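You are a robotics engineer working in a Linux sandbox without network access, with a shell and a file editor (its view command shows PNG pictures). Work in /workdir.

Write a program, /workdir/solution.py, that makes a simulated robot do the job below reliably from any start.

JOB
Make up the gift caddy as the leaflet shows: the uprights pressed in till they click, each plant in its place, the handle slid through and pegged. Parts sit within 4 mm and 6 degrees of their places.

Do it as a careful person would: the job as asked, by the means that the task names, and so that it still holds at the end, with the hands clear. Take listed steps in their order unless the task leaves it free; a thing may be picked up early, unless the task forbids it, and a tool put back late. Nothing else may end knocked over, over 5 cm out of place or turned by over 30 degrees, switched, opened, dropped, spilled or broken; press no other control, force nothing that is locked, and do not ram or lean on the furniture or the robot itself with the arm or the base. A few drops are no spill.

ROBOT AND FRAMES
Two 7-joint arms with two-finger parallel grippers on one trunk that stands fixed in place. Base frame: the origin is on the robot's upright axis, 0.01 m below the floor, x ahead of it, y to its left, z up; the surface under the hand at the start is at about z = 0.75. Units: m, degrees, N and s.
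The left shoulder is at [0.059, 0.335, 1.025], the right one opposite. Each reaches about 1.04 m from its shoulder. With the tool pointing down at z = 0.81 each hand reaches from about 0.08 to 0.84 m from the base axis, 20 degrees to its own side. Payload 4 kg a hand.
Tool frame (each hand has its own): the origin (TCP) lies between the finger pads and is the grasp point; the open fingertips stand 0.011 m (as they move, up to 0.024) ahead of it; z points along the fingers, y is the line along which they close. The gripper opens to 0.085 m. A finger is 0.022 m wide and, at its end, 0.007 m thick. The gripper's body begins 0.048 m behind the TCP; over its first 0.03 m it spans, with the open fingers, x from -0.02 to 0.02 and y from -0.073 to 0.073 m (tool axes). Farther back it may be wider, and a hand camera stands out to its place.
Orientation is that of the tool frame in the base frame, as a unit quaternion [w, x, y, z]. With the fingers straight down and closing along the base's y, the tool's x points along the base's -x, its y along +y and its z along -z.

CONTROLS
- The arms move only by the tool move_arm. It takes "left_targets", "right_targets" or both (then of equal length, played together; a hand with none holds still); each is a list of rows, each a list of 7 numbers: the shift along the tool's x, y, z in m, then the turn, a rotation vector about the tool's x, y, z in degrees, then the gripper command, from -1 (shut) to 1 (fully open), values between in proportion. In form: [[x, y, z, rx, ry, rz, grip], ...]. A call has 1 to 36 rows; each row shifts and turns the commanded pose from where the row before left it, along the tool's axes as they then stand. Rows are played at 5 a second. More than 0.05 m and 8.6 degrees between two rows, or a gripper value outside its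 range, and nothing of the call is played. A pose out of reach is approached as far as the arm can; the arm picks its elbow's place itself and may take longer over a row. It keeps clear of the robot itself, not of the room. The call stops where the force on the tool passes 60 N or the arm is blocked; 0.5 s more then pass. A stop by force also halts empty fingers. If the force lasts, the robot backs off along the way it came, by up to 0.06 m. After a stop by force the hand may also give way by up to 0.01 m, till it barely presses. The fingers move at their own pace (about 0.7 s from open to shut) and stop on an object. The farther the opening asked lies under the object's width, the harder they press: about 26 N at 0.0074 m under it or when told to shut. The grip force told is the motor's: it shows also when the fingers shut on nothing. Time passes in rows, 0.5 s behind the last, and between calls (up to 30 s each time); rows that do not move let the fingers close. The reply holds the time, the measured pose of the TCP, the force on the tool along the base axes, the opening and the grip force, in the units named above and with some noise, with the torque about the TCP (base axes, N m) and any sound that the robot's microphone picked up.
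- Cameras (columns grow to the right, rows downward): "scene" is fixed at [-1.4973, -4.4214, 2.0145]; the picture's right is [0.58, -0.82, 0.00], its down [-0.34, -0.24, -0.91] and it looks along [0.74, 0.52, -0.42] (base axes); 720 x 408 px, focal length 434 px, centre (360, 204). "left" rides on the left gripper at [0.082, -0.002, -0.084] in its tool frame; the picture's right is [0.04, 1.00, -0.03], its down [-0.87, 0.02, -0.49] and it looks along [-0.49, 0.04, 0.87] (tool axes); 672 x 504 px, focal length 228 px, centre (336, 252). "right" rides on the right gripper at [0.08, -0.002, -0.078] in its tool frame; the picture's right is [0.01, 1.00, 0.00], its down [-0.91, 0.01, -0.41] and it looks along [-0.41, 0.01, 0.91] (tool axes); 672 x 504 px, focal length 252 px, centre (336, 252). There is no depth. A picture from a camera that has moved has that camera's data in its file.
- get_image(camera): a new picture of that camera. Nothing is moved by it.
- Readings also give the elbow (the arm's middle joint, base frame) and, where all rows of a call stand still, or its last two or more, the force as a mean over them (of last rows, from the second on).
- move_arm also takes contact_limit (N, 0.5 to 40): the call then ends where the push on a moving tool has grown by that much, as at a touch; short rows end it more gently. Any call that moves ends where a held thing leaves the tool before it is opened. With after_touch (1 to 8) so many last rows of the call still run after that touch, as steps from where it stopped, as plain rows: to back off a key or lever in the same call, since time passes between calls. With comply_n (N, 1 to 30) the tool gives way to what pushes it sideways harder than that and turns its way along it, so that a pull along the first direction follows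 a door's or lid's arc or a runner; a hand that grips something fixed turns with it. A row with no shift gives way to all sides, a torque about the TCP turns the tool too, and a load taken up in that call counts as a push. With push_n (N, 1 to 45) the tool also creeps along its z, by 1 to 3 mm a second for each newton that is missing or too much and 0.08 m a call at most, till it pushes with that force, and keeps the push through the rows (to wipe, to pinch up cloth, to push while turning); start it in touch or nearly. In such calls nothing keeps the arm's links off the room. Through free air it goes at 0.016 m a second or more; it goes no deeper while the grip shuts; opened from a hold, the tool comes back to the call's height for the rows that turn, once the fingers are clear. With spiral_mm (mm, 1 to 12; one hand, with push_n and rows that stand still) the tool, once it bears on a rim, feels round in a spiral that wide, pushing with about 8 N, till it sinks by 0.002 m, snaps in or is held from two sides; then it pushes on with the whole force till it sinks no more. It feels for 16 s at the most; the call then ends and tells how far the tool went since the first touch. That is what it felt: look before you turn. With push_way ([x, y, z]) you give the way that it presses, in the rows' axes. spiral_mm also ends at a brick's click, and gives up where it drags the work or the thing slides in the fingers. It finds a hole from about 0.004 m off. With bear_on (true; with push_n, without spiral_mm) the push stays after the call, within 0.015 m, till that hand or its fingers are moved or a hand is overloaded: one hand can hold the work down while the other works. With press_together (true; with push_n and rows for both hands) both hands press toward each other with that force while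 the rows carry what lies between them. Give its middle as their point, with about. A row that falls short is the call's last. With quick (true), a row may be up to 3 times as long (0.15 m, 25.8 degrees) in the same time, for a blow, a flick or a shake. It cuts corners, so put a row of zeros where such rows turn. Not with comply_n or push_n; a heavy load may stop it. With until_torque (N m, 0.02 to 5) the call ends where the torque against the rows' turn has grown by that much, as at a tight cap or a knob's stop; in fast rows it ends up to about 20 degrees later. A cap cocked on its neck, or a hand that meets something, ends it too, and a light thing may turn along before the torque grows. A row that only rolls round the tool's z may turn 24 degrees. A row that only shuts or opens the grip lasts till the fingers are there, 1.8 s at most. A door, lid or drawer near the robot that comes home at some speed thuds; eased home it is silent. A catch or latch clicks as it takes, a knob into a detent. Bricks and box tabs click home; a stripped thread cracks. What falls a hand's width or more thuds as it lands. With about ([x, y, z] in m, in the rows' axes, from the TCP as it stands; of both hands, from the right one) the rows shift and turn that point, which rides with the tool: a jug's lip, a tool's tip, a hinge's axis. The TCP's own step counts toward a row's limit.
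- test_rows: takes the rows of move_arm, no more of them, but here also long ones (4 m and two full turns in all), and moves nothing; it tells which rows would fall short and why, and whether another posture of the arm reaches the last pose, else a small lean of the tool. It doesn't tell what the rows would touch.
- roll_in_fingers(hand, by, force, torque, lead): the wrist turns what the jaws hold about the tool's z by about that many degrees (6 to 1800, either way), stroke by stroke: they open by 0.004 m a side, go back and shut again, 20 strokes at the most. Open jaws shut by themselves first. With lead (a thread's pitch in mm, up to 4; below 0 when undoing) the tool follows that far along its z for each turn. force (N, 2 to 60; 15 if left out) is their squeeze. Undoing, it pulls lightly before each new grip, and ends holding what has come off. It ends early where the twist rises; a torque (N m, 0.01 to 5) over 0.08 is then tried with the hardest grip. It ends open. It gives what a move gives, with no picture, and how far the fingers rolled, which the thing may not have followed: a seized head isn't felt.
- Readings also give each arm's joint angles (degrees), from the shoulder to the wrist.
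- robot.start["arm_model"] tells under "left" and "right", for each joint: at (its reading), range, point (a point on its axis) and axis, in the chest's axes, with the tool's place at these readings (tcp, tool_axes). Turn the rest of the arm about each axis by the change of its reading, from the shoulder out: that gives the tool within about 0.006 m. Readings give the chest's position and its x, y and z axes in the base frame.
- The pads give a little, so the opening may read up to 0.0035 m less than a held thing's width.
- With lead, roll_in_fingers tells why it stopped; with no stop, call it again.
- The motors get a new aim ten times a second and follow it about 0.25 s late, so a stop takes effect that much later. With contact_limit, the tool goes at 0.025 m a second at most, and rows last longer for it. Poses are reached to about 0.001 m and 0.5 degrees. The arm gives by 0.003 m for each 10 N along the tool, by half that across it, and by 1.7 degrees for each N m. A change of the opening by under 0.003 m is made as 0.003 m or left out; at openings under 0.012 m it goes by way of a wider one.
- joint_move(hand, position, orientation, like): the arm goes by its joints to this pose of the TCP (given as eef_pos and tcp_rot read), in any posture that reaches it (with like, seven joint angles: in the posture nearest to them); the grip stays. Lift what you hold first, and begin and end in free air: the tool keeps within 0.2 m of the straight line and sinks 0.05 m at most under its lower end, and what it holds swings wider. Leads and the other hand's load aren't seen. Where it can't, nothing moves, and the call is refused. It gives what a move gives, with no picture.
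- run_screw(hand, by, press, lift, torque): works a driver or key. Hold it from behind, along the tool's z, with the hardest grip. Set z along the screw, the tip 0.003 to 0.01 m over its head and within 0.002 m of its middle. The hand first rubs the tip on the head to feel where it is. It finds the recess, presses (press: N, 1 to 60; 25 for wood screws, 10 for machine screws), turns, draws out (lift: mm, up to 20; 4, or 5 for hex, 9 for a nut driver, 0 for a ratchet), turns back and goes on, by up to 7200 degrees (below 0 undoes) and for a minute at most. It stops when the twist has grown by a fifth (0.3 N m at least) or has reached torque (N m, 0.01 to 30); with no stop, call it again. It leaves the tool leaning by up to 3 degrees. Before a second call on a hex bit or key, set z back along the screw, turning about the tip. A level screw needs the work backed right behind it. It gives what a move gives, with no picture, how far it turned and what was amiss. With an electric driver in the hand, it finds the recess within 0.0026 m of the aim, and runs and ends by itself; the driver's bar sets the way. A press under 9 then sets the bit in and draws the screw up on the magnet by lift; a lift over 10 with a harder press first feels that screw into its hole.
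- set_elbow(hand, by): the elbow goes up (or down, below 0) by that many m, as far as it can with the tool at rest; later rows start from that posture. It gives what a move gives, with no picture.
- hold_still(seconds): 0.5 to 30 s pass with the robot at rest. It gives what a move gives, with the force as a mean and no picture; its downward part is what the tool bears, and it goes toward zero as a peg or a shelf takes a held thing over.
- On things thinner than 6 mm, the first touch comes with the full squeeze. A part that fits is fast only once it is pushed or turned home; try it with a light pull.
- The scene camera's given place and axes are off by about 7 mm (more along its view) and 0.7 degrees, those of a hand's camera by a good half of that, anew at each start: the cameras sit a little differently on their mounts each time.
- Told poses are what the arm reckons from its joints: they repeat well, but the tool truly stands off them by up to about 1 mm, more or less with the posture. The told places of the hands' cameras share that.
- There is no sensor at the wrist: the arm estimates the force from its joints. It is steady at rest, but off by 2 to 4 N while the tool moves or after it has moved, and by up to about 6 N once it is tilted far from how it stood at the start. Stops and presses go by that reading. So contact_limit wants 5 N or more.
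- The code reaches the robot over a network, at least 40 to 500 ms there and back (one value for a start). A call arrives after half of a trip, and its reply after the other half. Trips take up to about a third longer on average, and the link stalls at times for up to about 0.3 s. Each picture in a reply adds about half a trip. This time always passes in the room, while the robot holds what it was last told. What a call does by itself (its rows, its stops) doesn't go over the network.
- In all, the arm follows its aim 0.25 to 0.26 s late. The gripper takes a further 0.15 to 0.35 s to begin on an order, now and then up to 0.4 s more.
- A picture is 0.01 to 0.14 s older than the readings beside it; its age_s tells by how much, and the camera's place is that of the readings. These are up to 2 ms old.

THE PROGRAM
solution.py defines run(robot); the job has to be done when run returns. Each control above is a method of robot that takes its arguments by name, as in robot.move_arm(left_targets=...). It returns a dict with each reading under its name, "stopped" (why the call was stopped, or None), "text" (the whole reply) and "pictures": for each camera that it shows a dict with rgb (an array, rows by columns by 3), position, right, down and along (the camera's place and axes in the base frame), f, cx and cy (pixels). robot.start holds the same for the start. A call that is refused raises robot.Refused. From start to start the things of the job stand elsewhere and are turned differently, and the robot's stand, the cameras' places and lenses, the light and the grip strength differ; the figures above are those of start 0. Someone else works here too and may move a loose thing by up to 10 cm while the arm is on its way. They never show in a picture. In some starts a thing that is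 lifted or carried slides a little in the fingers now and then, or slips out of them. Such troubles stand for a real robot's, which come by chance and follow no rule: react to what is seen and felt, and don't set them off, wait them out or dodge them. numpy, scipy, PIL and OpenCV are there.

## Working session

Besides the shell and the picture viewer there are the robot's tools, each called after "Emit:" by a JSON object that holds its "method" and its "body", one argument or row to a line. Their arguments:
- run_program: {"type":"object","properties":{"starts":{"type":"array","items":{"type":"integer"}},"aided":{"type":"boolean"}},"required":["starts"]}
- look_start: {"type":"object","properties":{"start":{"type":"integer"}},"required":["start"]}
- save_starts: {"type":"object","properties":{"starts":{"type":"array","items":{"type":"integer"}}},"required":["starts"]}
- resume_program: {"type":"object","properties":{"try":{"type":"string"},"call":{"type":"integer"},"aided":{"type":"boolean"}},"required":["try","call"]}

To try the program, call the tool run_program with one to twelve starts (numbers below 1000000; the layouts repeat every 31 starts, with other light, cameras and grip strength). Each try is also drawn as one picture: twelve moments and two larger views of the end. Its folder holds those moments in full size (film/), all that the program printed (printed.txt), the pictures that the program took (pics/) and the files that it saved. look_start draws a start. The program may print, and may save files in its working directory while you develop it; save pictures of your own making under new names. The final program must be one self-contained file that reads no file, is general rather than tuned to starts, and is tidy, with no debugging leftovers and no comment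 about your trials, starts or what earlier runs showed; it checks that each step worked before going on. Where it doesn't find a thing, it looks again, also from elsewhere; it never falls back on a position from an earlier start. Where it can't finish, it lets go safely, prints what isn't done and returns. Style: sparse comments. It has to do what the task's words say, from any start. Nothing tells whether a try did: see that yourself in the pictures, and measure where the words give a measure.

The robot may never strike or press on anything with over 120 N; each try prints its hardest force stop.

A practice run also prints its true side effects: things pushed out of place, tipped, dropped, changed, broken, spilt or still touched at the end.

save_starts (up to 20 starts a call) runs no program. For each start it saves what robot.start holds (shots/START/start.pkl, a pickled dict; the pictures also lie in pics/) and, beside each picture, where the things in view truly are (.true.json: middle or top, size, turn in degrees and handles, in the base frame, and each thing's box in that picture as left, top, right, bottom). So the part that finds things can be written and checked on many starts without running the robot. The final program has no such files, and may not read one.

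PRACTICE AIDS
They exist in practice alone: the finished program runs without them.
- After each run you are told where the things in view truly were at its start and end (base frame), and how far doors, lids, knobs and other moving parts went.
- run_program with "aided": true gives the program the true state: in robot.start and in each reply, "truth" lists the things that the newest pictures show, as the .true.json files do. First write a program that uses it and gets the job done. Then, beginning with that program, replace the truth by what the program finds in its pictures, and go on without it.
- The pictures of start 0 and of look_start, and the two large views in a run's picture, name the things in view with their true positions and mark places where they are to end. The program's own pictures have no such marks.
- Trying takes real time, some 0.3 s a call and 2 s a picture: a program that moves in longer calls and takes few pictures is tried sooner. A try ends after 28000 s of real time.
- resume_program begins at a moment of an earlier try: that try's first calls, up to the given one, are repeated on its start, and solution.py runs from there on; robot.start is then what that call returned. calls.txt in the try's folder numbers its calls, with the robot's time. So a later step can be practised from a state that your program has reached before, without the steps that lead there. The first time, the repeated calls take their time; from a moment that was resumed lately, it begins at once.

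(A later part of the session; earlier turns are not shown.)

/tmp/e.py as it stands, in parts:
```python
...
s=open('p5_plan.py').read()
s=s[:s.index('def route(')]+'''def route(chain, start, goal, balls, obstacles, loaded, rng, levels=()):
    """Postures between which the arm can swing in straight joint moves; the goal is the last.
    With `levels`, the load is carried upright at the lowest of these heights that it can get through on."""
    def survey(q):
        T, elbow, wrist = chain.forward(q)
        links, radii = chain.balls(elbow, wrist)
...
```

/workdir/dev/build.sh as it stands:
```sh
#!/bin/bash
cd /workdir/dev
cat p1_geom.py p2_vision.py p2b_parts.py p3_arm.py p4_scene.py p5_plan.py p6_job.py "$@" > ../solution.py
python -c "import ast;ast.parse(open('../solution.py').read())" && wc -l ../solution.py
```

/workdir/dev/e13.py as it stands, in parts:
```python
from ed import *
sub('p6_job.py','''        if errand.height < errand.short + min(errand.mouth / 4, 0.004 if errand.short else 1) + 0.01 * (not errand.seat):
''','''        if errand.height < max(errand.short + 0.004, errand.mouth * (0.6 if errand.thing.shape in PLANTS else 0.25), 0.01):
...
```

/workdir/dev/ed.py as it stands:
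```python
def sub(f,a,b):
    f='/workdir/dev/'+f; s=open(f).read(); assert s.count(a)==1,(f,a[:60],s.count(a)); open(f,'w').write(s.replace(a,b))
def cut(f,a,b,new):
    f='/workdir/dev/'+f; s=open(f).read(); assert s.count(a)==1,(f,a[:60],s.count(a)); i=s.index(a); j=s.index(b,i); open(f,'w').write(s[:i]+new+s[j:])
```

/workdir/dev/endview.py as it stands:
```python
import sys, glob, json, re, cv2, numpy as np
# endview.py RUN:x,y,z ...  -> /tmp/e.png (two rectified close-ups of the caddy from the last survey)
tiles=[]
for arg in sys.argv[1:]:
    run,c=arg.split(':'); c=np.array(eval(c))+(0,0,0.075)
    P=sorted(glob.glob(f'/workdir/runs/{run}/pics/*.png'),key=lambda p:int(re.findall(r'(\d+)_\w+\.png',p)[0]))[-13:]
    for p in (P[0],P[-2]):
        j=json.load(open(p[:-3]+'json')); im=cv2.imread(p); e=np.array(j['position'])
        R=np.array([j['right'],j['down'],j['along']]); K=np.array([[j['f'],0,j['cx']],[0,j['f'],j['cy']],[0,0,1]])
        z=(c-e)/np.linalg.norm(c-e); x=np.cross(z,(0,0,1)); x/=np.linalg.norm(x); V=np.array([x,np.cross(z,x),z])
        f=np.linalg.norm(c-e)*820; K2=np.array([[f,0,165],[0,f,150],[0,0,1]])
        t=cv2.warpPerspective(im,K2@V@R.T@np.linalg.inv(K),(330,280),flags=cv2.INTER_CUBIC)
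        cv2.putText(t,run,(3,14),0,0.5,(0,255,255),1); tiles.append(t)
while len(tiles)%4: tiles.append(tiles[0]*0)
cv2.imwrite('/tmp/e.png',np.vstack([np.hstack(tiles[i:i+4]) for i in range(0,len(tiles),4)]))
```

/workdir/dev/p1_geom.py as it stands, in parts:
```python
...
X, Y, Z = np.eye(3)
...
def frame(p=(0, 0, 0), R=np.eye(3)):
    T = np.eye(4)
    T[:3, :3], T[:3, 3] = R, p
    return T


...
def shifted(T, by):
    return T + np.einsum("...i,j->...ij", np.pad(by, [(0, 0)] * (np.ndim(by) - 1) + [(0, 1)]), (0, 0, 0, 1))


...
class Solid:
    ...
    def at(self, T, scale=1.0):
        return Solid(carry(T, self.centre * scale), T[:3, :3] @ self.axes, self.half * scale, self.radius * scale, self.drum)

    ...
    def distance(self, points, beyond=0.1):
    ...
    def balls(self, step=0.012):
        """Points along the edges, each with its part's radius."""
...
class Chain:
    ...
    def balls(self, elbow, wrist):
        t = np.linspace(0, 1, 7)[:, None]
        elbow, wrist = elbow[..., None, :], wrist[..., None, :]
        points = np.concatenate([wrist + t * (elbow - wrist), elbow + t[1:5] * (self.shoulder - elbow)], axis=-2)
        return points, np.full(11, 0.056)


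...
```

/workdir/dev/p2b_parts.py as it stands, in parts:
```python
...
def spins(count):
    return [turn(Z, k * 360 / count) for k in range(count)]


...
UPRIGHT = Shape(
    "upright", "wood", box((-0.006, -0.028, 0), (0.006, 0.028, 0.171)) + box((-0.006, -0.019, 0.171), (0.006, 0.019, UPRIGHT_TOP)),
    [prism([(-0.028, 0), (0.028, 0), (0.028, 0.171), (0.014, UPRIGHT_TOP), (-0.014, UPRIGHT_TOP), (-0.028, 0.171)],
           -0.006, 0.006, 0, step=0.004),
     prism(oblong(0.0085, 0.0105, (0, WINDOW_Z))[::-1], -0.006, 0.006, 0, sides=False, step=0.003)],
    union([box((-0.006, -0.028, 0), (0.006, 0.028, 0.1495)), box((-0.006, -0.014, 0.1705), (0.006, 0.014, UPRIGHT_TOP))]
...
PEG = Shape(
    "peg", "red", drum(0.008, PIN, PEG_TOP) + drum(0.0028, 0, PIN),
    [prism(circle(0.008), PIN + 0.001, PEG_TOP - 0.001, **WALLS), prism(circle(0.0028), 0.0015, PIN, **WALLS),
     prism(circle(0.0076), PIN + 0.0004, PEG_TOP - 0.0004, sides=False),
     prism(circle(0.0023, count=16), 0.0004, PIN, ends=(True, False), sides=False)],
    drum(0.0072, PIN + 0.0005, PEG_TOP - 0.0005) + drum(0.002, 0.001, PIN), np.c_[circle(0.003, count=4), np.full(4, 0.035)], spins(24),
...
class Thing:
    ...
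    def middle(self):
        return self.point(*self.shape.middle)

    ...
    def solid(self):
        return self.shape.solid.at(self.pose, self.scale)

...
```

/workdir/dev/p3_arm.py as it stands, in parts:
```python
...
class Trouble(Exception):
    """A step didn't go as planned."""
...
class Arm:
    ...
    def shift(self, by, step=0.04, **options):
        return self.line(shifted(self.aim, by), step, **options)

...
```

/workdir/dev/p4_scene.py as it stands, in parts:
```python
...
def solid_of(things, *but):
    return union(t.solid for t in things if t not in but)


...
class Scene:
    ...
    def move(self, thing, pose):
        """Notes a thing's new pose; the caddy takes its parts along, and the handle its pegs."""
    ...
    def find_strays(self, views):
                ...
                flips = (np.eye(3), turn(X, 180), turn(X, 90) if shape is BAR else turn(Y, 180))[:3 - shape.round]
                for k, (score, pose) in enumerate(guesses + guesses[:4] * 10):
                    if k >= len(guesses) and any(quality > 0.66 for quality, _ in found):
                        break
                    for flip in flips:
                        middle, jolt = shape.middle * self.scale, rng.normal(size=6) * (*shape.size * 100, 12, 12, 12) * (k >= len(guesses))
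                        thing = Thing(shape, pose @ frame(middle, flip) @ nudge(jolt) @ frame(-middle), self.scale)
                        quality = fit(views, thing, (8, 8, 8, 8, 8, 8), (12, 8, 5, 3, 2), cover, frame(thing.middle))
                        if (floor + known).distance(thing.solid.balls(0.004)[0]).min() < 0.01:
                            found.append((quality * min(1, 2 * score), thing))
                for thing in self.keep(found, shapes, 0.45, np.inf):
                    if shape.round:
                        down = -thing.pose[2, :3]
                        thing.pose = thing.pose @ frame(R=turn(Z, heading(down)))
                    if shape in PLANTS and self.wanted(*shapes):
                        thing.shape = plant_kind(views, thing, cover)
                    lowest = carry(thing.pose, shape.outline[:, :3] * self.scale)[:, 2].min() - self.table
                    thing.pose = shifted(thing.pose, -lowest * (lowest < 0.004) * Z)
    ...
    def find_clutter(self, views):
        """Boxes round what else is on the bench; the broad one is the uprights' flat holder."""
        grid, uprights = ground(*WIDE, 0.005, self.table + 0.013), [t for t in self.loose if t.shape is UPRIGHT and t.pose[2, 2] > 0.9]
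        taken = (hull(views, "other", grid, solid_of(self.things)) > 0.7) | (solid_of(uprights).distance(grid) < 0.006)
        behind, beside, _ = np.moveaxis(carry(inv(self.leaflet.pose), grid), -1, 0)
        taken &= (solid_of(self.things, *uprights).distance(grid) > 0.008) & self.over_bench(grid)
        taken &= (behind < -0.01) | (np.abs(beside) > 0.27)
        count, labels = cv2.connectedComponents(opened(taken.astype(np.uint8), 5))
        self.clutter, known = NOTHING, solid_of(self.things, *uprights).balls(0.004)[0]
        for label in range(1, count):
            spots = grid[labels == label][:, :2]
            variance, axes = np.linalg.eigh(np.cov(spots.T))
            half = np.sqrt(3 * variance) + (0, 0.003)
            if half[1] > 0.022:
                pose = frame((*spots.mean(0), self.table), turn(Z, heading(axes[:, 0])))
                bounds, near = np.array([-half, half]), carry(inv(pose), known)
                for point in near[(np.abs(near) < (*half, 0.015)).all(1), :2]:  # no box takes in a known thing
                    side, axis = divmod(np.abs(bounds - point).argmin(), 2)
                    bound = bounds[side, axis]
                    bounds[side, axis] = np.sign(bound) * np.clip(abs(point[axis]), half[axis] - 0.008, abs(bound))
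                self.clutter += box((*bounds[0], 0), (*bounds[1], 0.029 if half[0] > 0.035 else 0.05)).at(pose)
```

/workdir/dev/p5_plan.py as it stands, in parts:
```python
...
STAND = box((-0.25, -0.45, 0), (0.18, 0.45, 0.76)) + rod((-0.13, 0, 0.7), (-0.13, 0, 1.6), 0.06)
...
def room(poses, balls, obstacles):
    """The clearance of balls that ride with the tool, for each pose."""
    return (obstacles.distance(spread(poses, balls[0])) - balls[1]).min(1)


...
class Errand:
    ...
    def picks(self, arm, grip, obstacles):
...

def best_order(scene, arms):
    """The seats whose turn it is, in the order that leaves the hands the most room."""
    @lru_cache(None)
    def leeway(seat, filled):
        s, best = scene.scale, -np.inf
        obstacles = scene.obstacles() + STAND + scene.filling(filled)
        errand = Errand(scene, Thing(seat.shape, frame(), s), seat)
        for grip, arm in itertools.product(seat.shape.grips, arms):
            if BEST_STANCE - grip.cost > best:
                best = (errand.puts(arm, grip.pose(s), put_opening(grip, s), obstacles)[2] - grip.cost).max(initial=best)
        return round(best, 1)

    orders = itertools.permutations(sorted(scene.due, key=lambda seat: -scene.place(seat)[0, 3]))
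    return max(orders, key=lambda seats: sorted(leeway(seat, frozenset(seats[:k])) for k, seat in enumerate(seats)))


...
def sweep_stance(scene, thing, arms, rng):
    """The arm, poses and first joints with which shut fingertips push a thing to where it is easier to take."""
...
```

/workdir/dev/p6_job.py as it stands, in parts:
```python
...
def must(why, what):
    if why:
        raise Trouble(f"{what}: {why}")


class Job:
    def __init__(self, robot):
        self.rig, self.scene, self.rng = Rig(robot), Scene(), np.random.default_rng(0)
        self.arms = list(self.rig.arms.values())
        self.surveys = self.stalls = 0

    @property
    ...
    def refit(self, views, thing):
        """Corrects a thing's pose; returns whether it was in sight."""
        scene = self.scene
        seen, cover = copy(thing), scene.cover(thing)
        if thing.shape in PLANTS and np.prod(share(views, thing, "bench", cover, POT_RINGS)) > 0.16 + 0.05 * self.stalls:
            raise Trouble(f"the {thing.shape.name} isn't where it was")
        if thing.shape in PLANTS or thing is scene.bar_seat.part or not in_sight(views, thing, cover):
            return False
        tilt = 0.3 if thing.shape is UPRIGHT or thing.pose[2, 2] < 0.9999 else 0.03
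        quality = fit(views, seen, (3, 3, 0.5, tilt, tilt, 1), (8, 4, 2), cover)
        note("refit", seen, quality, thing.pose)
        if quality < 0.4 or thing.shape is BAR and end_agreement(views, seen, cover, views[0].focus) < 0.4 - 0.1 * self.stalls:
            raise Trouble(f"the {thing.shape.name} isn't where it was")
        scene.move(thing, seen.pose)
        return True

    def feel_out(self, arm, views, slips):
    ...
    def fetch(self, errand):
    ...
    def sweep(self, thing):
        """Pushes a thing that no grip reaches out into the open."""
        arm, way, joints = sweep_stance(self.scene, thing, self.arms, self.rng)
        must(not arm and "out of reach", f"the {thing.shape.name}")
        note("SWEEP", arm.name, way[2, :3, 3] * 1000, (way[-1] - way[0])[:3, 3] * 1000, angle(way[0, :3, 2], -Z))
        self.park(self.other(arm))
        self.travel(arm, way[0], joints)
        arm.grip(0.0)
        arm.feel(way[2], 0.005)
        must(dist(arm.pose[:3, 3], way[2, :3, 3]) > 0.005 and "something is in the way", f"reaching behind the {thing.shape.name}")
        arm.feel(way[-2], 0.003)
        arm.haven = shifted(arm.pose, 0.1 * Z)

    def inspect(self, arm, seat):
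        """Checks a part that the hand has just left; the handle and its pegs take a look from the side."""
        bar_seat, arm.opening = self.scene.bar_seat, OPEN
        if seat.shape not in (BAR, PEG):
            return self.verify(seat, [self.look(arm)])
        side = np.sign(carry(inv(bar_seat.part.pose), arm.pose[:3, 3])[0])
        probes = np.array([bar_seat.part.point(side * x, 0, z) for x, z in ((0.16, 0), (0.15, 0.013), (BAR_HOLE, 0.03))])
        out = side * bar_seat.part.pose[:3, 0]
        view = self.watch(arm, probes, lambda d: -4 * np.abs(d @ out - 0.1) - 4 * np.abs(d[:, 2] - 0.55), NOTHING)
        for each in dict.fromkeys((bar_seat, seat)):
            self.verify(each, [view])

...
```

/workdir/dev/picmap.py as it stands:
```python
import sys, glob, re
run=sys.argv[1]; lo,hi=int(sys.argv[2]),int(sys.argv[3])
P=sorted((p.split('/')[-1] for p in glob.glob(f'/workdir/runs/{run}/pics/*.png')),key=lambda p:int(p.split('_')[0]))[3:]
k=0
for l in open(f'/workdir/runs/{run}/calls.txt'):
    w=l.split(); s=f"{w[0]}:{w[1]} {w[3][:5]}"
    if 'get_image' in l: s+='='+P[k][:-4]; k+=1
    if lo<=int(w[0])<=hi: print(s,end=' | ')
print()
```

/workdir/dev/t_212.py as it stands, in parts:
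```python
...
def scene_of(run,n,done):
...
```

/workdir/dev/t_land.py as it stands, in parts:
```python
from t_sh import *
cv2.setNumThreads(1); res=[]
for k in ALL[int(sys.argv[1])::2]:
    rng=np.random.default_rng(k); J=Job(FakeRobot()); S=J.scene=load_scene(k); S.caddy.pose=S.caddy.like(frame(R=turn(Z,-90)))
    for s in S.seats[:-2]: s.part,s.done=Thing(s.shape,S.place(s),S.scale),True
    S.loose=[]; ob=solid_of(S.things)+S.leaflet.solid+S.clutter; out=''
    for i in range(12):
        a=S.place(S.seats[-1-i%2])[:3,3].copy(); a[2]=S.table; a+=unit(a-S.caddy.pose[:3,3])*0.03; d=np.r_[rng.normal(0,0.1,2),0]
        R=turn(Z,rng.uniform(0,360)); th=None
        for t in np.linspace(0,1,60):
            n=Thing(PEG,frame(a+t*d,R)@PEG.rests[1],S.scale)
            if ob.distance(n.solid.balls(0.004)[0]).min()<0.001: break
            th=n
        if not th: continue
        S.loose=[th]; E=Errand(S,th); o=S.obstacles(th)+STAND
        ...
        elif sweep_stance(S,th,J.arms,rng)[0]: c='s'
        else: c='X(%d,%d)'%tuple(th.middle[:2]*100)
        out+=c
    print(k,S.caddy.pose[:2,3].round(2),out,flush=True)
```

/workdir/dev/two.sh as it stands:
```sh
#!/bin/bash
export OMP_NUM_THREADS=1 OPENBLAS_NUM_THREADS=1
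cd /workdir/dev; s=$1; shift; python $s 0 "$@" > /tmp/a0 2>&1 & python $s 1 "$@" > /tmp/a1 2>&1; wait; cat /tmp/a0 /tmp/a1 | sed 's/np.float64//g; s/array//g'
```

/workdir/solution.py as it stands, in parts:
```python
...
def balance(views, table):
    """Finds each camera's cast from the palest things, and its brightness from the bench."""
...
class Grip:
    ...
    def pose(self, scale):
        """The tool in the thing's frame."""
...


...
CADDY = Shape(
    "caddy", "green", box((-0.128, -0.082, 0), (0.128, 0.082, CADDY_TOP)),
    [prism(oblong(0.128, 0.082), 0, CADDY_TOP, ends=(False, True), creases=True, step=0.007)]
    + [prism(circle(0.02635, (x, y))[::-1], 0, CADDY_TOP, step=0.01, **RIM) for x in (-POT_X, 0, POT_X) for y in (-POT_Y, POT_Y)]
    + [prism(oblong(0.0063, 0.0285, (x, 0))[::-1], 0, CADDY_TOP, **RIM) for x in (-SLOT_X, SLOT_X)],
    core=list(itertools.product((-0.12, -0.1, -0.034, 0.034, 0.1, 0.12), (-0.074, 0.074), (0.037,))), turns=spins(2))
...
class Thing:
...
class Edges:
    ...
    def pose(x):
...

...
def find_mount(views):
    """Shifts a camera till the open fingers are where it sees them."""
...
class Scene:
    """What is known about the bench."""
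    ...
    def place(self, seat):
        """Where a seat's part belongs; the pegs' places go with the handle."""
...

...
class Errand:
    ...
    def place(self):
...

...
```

```bash
cd /workdir/dev; python - <<'E'
from ed import sub
sub('p5_plan.py','''def best_order(scene, arms):
''','''class Tug(Errand):
    """A short pull on a fitted upright, which takes the caddy away from a thing that it traps."""

    def __init__(self, scene, upright, trapped):
        super().__init__(scene, upright)
        caddy, self.others = scene.caddy.solid, solid_of(scene.loose, trapped) + scene.clutter + scene.leaflet.solid
        pulls = 0.045 * np.array(spins(16))[:, :, 0]
        clearance = np.minimum(room(shifted(frame(), pulls), caddy.balls(), self.others), 0.005)
        self.pull = pulls[(caddy.distance(trapped.middle - pulls, 1.0) + 10 * clearance).argmax()]

    def plan(self, arms):
        obstacles = self.scene.obstacles(self.thing) + STAND + self.others.at(frame(-self.pull))
        for grip, arm in itertools.product(UPRIGHT.grips, arms):
            for way, joints, worth in zip(*self.picks(arm, grip, obstacles)):
                if worth - grip.cost > self.worth:
                    self.worth, self.arm, self.grip, self.pick_joints = worth - grip.cost, arm, grip, joints
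                    self.pick_turn = UPRIGHT.turns[way]
        return self


def best_order(scene, arms):
''')
sub('p6_job.py','''        arm, way, joints = sweep_stance(self.scene, thing, self.arms, self.rng)
        must(not arm and "out of reach", f"the {thing.shape.name}")
''','''        arm, way, joints = sweep_stance(self.scene, thing, self.arms, self.rng)
        if not arm or self.stalls > 3 and not self.tugged:
            return self.tug(thing)
''')
sub('p6_job.py','''    def inspect(self, arm, seat):
''','''    def tug(self, thing):
        """Draws the caddy a little away from a thing that it traps, but only once."""
        scene, first, self.tugged = self.scene, not self.tugged, True
        posts = [seat.part for seat in scene.seats if seat.shape is UPRIGHT and seat.done]
        errand = max((Tug(scene, post, thing).plan(self.arms) for post in posts), key=lambda errand: errand.worth, default=None)
        if not (first and errand and errand.arm and scene.caddy.solid.distance(thing.middle, 1.0) < 0.14):
            raise Trouble(f"the {thing.shape.name} is out of reach")
        self.fetch(errand)
        arm, start, errand.arm.held = errand.arm, errand.arm.pose, None
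        arm.shift(errand.pull, 0.004, contact_limit=15, loaded=True)
        scene.move(scene.caddy, shifted(scene.caddy.pose, (arm.pose - start)[:3, 3] * (1, 1, 0)))

    def inspect(self, arm, seat):
''')
sub('p6_job.py','''        self.surveys = self.stalls = 0
''','''        self.surveys, self.stalls, self.tugged = 0, 0, False
''')
sub('t_land.py',"""        else: c='X(%d,%d)'%tuple(th.middle[:2]*100)
""","""        else:
            e=max((Tug(S,s.part,th).plan(J.arms) for s in S.seats[:2]),key=lambda e:e.worth); old=S.caddy.pose
            S.move(S.caddy,shifted(old,e.pull)); o=S.obstacles(th)+STAND
            c='N' if not e.arm else 'T' if any(len(E.picks(a,g,o)[0]) for g in PEG.grips[::-1] for a in J.arms) else 'S' if sweep_stance(S,th,J.arms,rng)[0] else 'X(%d,%d)'%tuple(th.middle[:2]*100)
            S.move(S.caddy,old)
""")
E
timeout 570 ./two.sh t_land.py | cut -d']' -f2 | tr '\n' ' '; python picmap.py 053_start214 505 545 | tr '|' '\n' | grep -B4 -A1 '581_'; cd ../runs; grep -h "stray" 03[4]_*/log.txt 041_*/log.txt 04[67]_*/log.txt 05[0-2]_*/log.txt | awk '{print $4}' | sort | uniq -c
```

```text
 X(68,-18).T.S.X(68,-22).Sss.  s...S.S.s...  .ss..sss...s  s.sss..s..ss  s...s.X(58,-29)...s.  Ts....Tss.T.  ...ss..s..sS  s...s.TsTsT.  .....s  s.ss..s.....  s.s...s.s...  ssS...S.s..s  s.s.s.....s.  ...s..  .s.X(67,-30).X(67,-30)..  S..s....ss..  s...........  ....ss...sss  ..s...  S.Ss..sss.ss  526:955.2 joint 
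 527:959.6 joint 
 528:965.7 joint 
 529:966.5 move_ 
 530:966.6 get_i=581_right 
 531:969.4 joint 
      8 peg
      2 purple
     19 red
      2 upright
     14 white
```

```bash
cd /workdir/dev; ./build.sh debug.py; cd ..; python -c "import solution"
```

```text
2379 ../solution.py
```

Emit:
{"method": "resume_program", "body": {
  "try": "053_start214",
  "call": 528,
  "aided": true
}}

```text
start 214: the program ran to its end; ended at 1564 s after 275 calls; force stops 0; side effects: none; picture: runs/059_start214/film.png
truly, at the start (base frame, m): plant caddy middle [0.709, -0.257, 0.76], turned -96.0 degrees; mini heather middle [0.731, 0.008, 0.812], turned -3.0 degrees; mini cyclamen middle [0.498, 0.041, 0.801], turned -101.0 degrees; mini heather middle [0.585, -0.076, 0.809], turned -40.0 degrees; mini heather middle [0.514, 0.154, 0.809], turned -68.0 degrees; mini cyclamen middle [0.57, 0.022, 0.801], turned -58.0 degrees; mini heather middle [0.67, 0.13, 0.812], turned -20.0 degrees; handle peg middle [0.452, -0.352, 0.761], turned 159.0 degrees; handle peg middle [0.692, -0.728, 0.761], turned 11.0 degrees; handle bar middle [0.552, -0.303, 0.749], turned -87.0 degrees; handle upright middle [0.609, -0.495, 0.842], turned 113.0 degrees; handle upright middle [0.636, -0.558, 0.842], turned 113.0 degrees; parts holder middle [0.641, -0.568, 0.752], turned -67.0 degrees
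truly, at the end (base frame, m): plant caddy middle [0.709, -0.257, 0.76], turned -96.0 degrees; mini heather middle [0.749, -0.334, 0.818], turned -69.0 degrees; mini cyclamen middle [0.756, -0.26, 0.807], turned -111.0 degrees; mini heather middle [0.763, -0.192, 0.815], turned -76.0 degrees; mini heather middle [0.655, -0.326, 0.815], turned -134.0 degrees; mini cyclamen middle [0.662, -0.252, 0.807], turned -79.0 degrees; mini heather middle [0.671, -0.181, 0.818], turned -11.0 degrees; handle peg middle [0.722, -0.117, 0.918], turned 124.0 degrees; handle bar middle [0.709, -0.257, 0.913], turned -96.0 degrees; handle upright middle [0.698, -0.377, 0.844], turned 84.0 degrees; handle upright middle [0.721, -0.138, 0.844], turned 84.0 degrees
truly, parts that move: card punnet right front ear turns from 90 (shut) to 0 (open) degrees: 0 at the start, 0 to 0 on the way, 0 at the end; card punnet right inner wall turns from 90 (shut) to 0 (open) degrees: -0 at the start, -0 to -0 on the way, -0 at the end; card punnet right wall top turns from 90 (shut) to 0 (open) degrees: -0 at the start, -0 to -0 on the way, -0 at the end
Setback: the caddy isn't in sight
Setback: the caddy isn't in sight
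Setback: the caddy isn't in sight
Setback: the caddy isn't in sight
Setback: the caddy isn't in sight
Setback: the caddy isn't in sight
Not in place: upright (step 2), upright (step 2), white heather (step 3), red cyclamen (step 3), purple heather (step 3), purple heather (step 4), red cyclamen (step 4), white heather (step 4), handle (step 5), peg (step 6), peg (step 6)
```

```bash
cd /workdir/dev; cat build.sh; cat > seed.py <<'E'
import sys
from t_212 import *
# seed.py RUN PIC DONE -> /workdir/dev/x_seed.py (append after debug.py for resume tests)
S=scene_of(sys.argv[1],int(sys.argv[2]),sys.argv[3])
open('x_seed.py','w').write(f'''

_read = Scene.read
def _r(self, views, held=()):
    if self.caddy is None:
        self.table, self.scale = {float(S.table)}, {float(S.scale)}
        balance(views, self.table)
        for lens in dict.fromkeys(v.lens for v in views): find_mount([v for v in views if v.lens is lens])
        self.caddy = Thing(CADDY, np.array({S.caddy.pose.tolist()}), self.scale)
        for s, d in zip(self.seats, "{sys.argv[3]}"):
            if d == '1': s.part, s.done = Thing(s.shape, self.place(s), self.scale), True
    _read(self, views, held)
Scene.read = _r
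TIME_LIMIT, STALLS = 3500, 8
''')
E
python seed.py 053_start214 864 11111111110; ./build.sh debug.py; cat x_seed.py >> ../solution.py; cd ..; python -c "import solution"
```

```text
#!/bin/bash
cd /workdir/dev
cat p1_geom.py p2_vision.py p2b_parts.py p3_arm.py p4_scene.py p5_plan.py p6_job.py "$@" > ../solution.py
python -c "import ast;ast.parse(open('../solution.py').read())" && wc -l ../solution.py
2379 ../solution.py
```

Emit:
{"method": "resume_program", "body": {
  "try": "053_start214",
  "call": 528,
  "aided": true
}}

```text
start 214: the program ran to its end; ended at 2089 s after 457 calls; force stops 0; side effects: none; picture: runs/060_start214/film.png
truly, at the start (base frame, m): plant caddy middle [0.709, -0.257, 0.76], turned -96.0 degrees; mini heather middle [0.731, 0.008, 0.812], turned -3.0 degrees; mini cyclamen middle [0.498, 0.041, 0.801], turned -101.0 degrees; mini heather middle [0.585, -0.076, 0.809], turned -40.0 degrees; mini heather middle [0.514, 0.154, 0.809], turned -68.0 degrees; mini cyclamen middle [0.57, 0.022, 0.801], turned -58.0 degrees; mini heather middle [0.67, 0.13, 0.812], turned -20.0 degrees; handle peg middle [0.452, -0.352, 0.761], turned 159.0 degrees; handle peg middle [0.692, -0.728, 0.761], turned 11.0 degrees; handle bar middle [0.552, -0.303, 0.749], turned -87.0 degrees; handle upright middle [0.609, -0.495, 0.842], turned 113.0 degrees; handle upright middle [0.636, -0.558, 0.842], turned 113.0 degrees; parts holder middle [0.641, -0.568, 0.752], turned -67.0 degrees
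truly, at the end (base frame, m): plant caddy middle [0.671, -0.258, 0.76], turned -98.0 degrees; mini heather middle [0.708, -0.336, 0.818], turned -71.0 degrees; mini cyclamen middle [0.718, -0.263, 0.807], turned -113.0 degrees; mini heather middle [0.728, -0.194, 0.815], turned -79.0 degrees; mini heather middle [0.614, -0.325, 0.815], turned -136.0 degrees; mini cyclamen middle [0.624, -0.251, 0.807], turned -82.0 degrees; mini heather middle [0.636, -0.18, 0.818], turned -14.0 degrees; handle peg middle [0.69, -0.119, 0.918], turned 121.0 degrees; handle bar middle [0.671, -0.258, 0.913], turned -98.0 degrees; handle upright middle [0.655, -0.377, 0.844], turned 82.0 degrees; handle upright middle [0.687, -0.139, 0.844], turned 82.0 degrees
truly, parts that move: card punnet right front ear turns from 90 (shut) to 0 (open) degrees: 0 at the start, 0 to 0 on the way, 0 at the end; card punnet right inner wall turns from 90 (shut) to 0 (open) degrees: -0 at the start, -0 to -0 on the way, -0 at the end; card punnet right wall top turns from 90 (shut) to 0 (open) degrees: -0 at the start, -0 to -0 on the way, -0 at the end
Setback: the peg: no way to take it
Setback: the peg: no way to take it
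Setback: the peg isn't where it was
Setback: the peg: no way to take it
The gift caddy is made up.
```

```bash
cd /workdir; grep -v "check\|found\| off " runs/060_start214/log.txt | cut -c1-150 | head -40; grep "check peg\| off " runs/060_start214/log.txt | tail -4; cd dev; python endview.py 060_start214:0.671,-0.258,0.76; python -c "
import cv2; im=cv2.imread('/tmp/e.png'); cv2.imwrite('/tmp/e.png',im[:,:660])"
```

```text
43 1042 stray peg q1.00 d [0.0 0.0 0.0] [0.0 0.0 0.0] err [-0.9 -0.7 -1.5] tilt 180
43 1042 TROUBLE the peg: no way to take it
89 1171 stray peg q1.00 d [0.0 0.0 0.0] [0.0 0.0 0.0] err [-0.5 -0.4 -1.4] tilt 180
89 1171 TROUBLE the peg: no way to take it
135 1299 stray peg q1.00 d [0.0 0.0 0.0] [0.0 0.0 0.0] err [35.1 -69.2 46.3] tilt 180
135 1299 PLAN right peg [904.6 -401.4] w16 lean 0 short 0 worth 5.1 seat [133.0 0.0 148.8]
141 1344 refit peg q0.26 d [0.1 -4.5 -0.0] [-0.0 0.0 -0.0] err [35.1 -73.7 46.3] tilt 180
141 1344 TROUBLE the peg isn't where it was
182 1424 stray peg q1.00 d [0.0 0.0 0.0] [0.0 0.0 0.0] err [-1.6 -1.0 -1.5] tilt 180
187 1465 refit upright q0.99 d [-0.0 -0.8 0.6] [-0.3 0.0 0.7] err [-1.1 -0.4 -1.9] tilt 0
190 1468 refit upright q1.00 d [0.6 -0.3 0.5] [-0.0 -0.1 -0.1] err [-0.6 -0.7 -1.5] tilt 0
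192 1472 feel False -0.01735 [-0.1 -1.2 1.2]
193 1474 grip 59.5 59.43 31.1
194 1477 TROUBLE the peg: no way to take it
211 1508 TROUBLE no way for the right hand
237 1562 stray peg q1.00 d [0.0 0.0 0.0] [0.0 0.0 0.0] err [0.0 -0.7 -1.4] tilt 180
237 1562 PLAN right peg [853.0 -340.1] w6 lean 45 short 0 worth 2.9 None
242 1610 refit peg q0.75 d [-0.1 1.3 0.0] [0.0 0.0 0.0] err [-0.1 0.6 -1.4] tilt 180
245 1613 refit peg q0.52 d [0.3 -0.4 0.1] [-0.0 0.1 -0.0] err [0.2 0.2 -1.3] tilt 180
247 1616 feel False 0.283 [-0.7 2.3 -0.3]
248 1617 grip 6.4 5.943 29.7
253 1638 feel True 16.92 [-2.4 0.9 0.8]
254 1639 feel True 16.72 [-1.9 1.2 0.5]
255 1640 feel True 16.62 [-2.2 2.1 -0.3]
300 1727 stray peg q1.00 d [0.0 0.0 0.0] [0.0 0.0 0.0] err [-0.5 -0.4 -0.3] tilt 92
300 1727 PLAN left peg [492.0 -160.0] w16 lean 45 short 0 worth 4.1 None
304 1766 refit peg q0.97 d [0.3 1.5 -0.1] [0.0 -0.0 0.2] err [-0.3 1.2 -0.4] tilt 92
307 1768 refit peg q0.91 d [-0.5 0.0 -0.2] [-0.0 0.0 -0.1] err [-0.8 1.2 -0.5] tilt 92
309 1771 feel False -0.4554 [0.0 -0.3 -0.3]
310 1773 grip 16.4 16.98 30.8
319 1791 watch right [-62.9 -273.1 107.5]
319 1791 refit caddy q0.72 d [2.5 1.6 0.2] [0.0 -0.0 0.3] err [1.4 1.2 -2.4] tilt 0
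319 1791 in hand peg q0.91 d [0.8 0.9 0.3] [1.6 -2.4 0.0] err [-0.0 0.5 0.2] tilt 2
319 1791 miss [-1.0 -1.2] 150.6
324 1798 poise [-0.2 0.4 -0.3]
325 1799 feel True 5.145 [-0.3 -0.2 0.8]
325 1799 down 1.487
371 1894 PLAN right peg [549.6 -80.9] w16 lean 0 short 0 worth 5.9 seat [133.0 0.0 148.8]
377 1930 refit peg q0.88 d [-0.2 -0.0 -0.1] [-0.0 -0.0 0.0] err [-0.7 0.1 -1.5] tilt 0
380 1933 refit peg q0.76 d [0.5 -0.3 -0.2] [-0.0 -0.0 0.0] err [-0.2 -0.2 -1.8] tilt 0
455 2071 check peg q0.54 d [0.4 -0.9 -0.3] [-0.4 -0.2 -0.0] err [-0.7 0.4 -2.8] tilt 0
455 2071 off [0.9 0.5 -0.2]
455 2071 check peg q0.75 d [0.2 -0.5 0.5] [0.2 0.2 0.0] err [-0.3 -0.3 -4.8] tilt 0
455 2071 off [0.5 0.3 -2.6]
```

View /tmp/e.png

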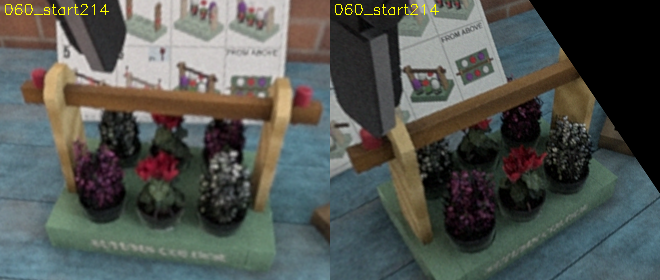

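```bash
cd /workdir/dev; python - <<'E'
from ed import sub
sub('p4_scene.py','''                        if (floor + known).distance(thing.solid.balls(0.004)[0]).min() < 0.01:
''','''                        if (floor + solid_of(self.things) + self.clutter).distance(thing.solid.balls(0.004)[0]).min() < 0.01:
''')
sub('p4_scene.py','0.029 if half[0] > 0.035 else 0.05','0.027 * self.scale if half[0] > 0.035 else 0.05')
sub('p6_job.py','''        scene, first, self.tugged = self.scene, not self.tugged, True
        posts = [seat.part for seat in scene.seats if seat.shape is UPRIGHT and seat.done]
        errand = max((Tug(scene, post, thing).plan(self.arms) for post in posts), key=lambda errand: errand.worth, default=None)
        if not (first and errand and errand.arm and scene.caddy.solid.distance(thing.middle, 1.0) < 0.14):
            raise Trouble(f"the {thing.shape.name} is out of reach")
        self.fetch(errand)
        arm, start, errand.arm.held = errand.arm, errand.arm.pose, None
        arm.shift(errand.pull, 0.004, contact_limit=15, loaded=True)
        scene.move(scene.caddy, shifted(scene.caddy.pose, (arm.pose - start)[:3, 3] * (1, 1, 0)))
''','''        scene = self.scene
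        if self.tugged or not 0 < scene.caddy.solid.distance(thing.middle * (1, 1, 0) + (scene.table + 0.02) * Z, 1.0) < 0.14:
            return False
        errands = [Tug(scene, seat.part, thing).plan(self.arms) for seat in scene.seats if seat.shape is UPRIGHT and seat.done]
        if not any(errand.arm for errand in errands):
            return False
        errand = max(errands, key=lambda errand: errand.worth)
        self.fetch(errand)
        arm, start = errand.arm, errand.arm.pose
        arm.held, self.tugged, self.stalls = None, True, 1
        arm.shift(errand.pull, 0.004, contact_limit=15, loaded=True)
        scene.move(scene.caddy, shifted(scene.caddy.pose, (arm.pose - start)[:3, 3] * (1, 1, 0)))
        return True
''')
sub('p6_job.py','"""Draws the caddy a little away from a thing that it traps, but only once."""','"""Draws the caddy a little away from a thing that it traps, but only once; returns whether it did."""')
sub('p6_job.py','''        if not arm or self.stalls > 3 and not self.tugged:
            return self.tug(thing)
''','''        if (not arm or self.stalls > 3) and self.tug(thing):
            return
        must(not arm and "out of reach", f"the {thing.shape.name}")
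''')
E
mkdir -p bak/r061 && cp p*.py bak/r061/; ./build.sh debug.py; cd ..; python -c "import solution"
```

```text
2384 ../solution.py
```

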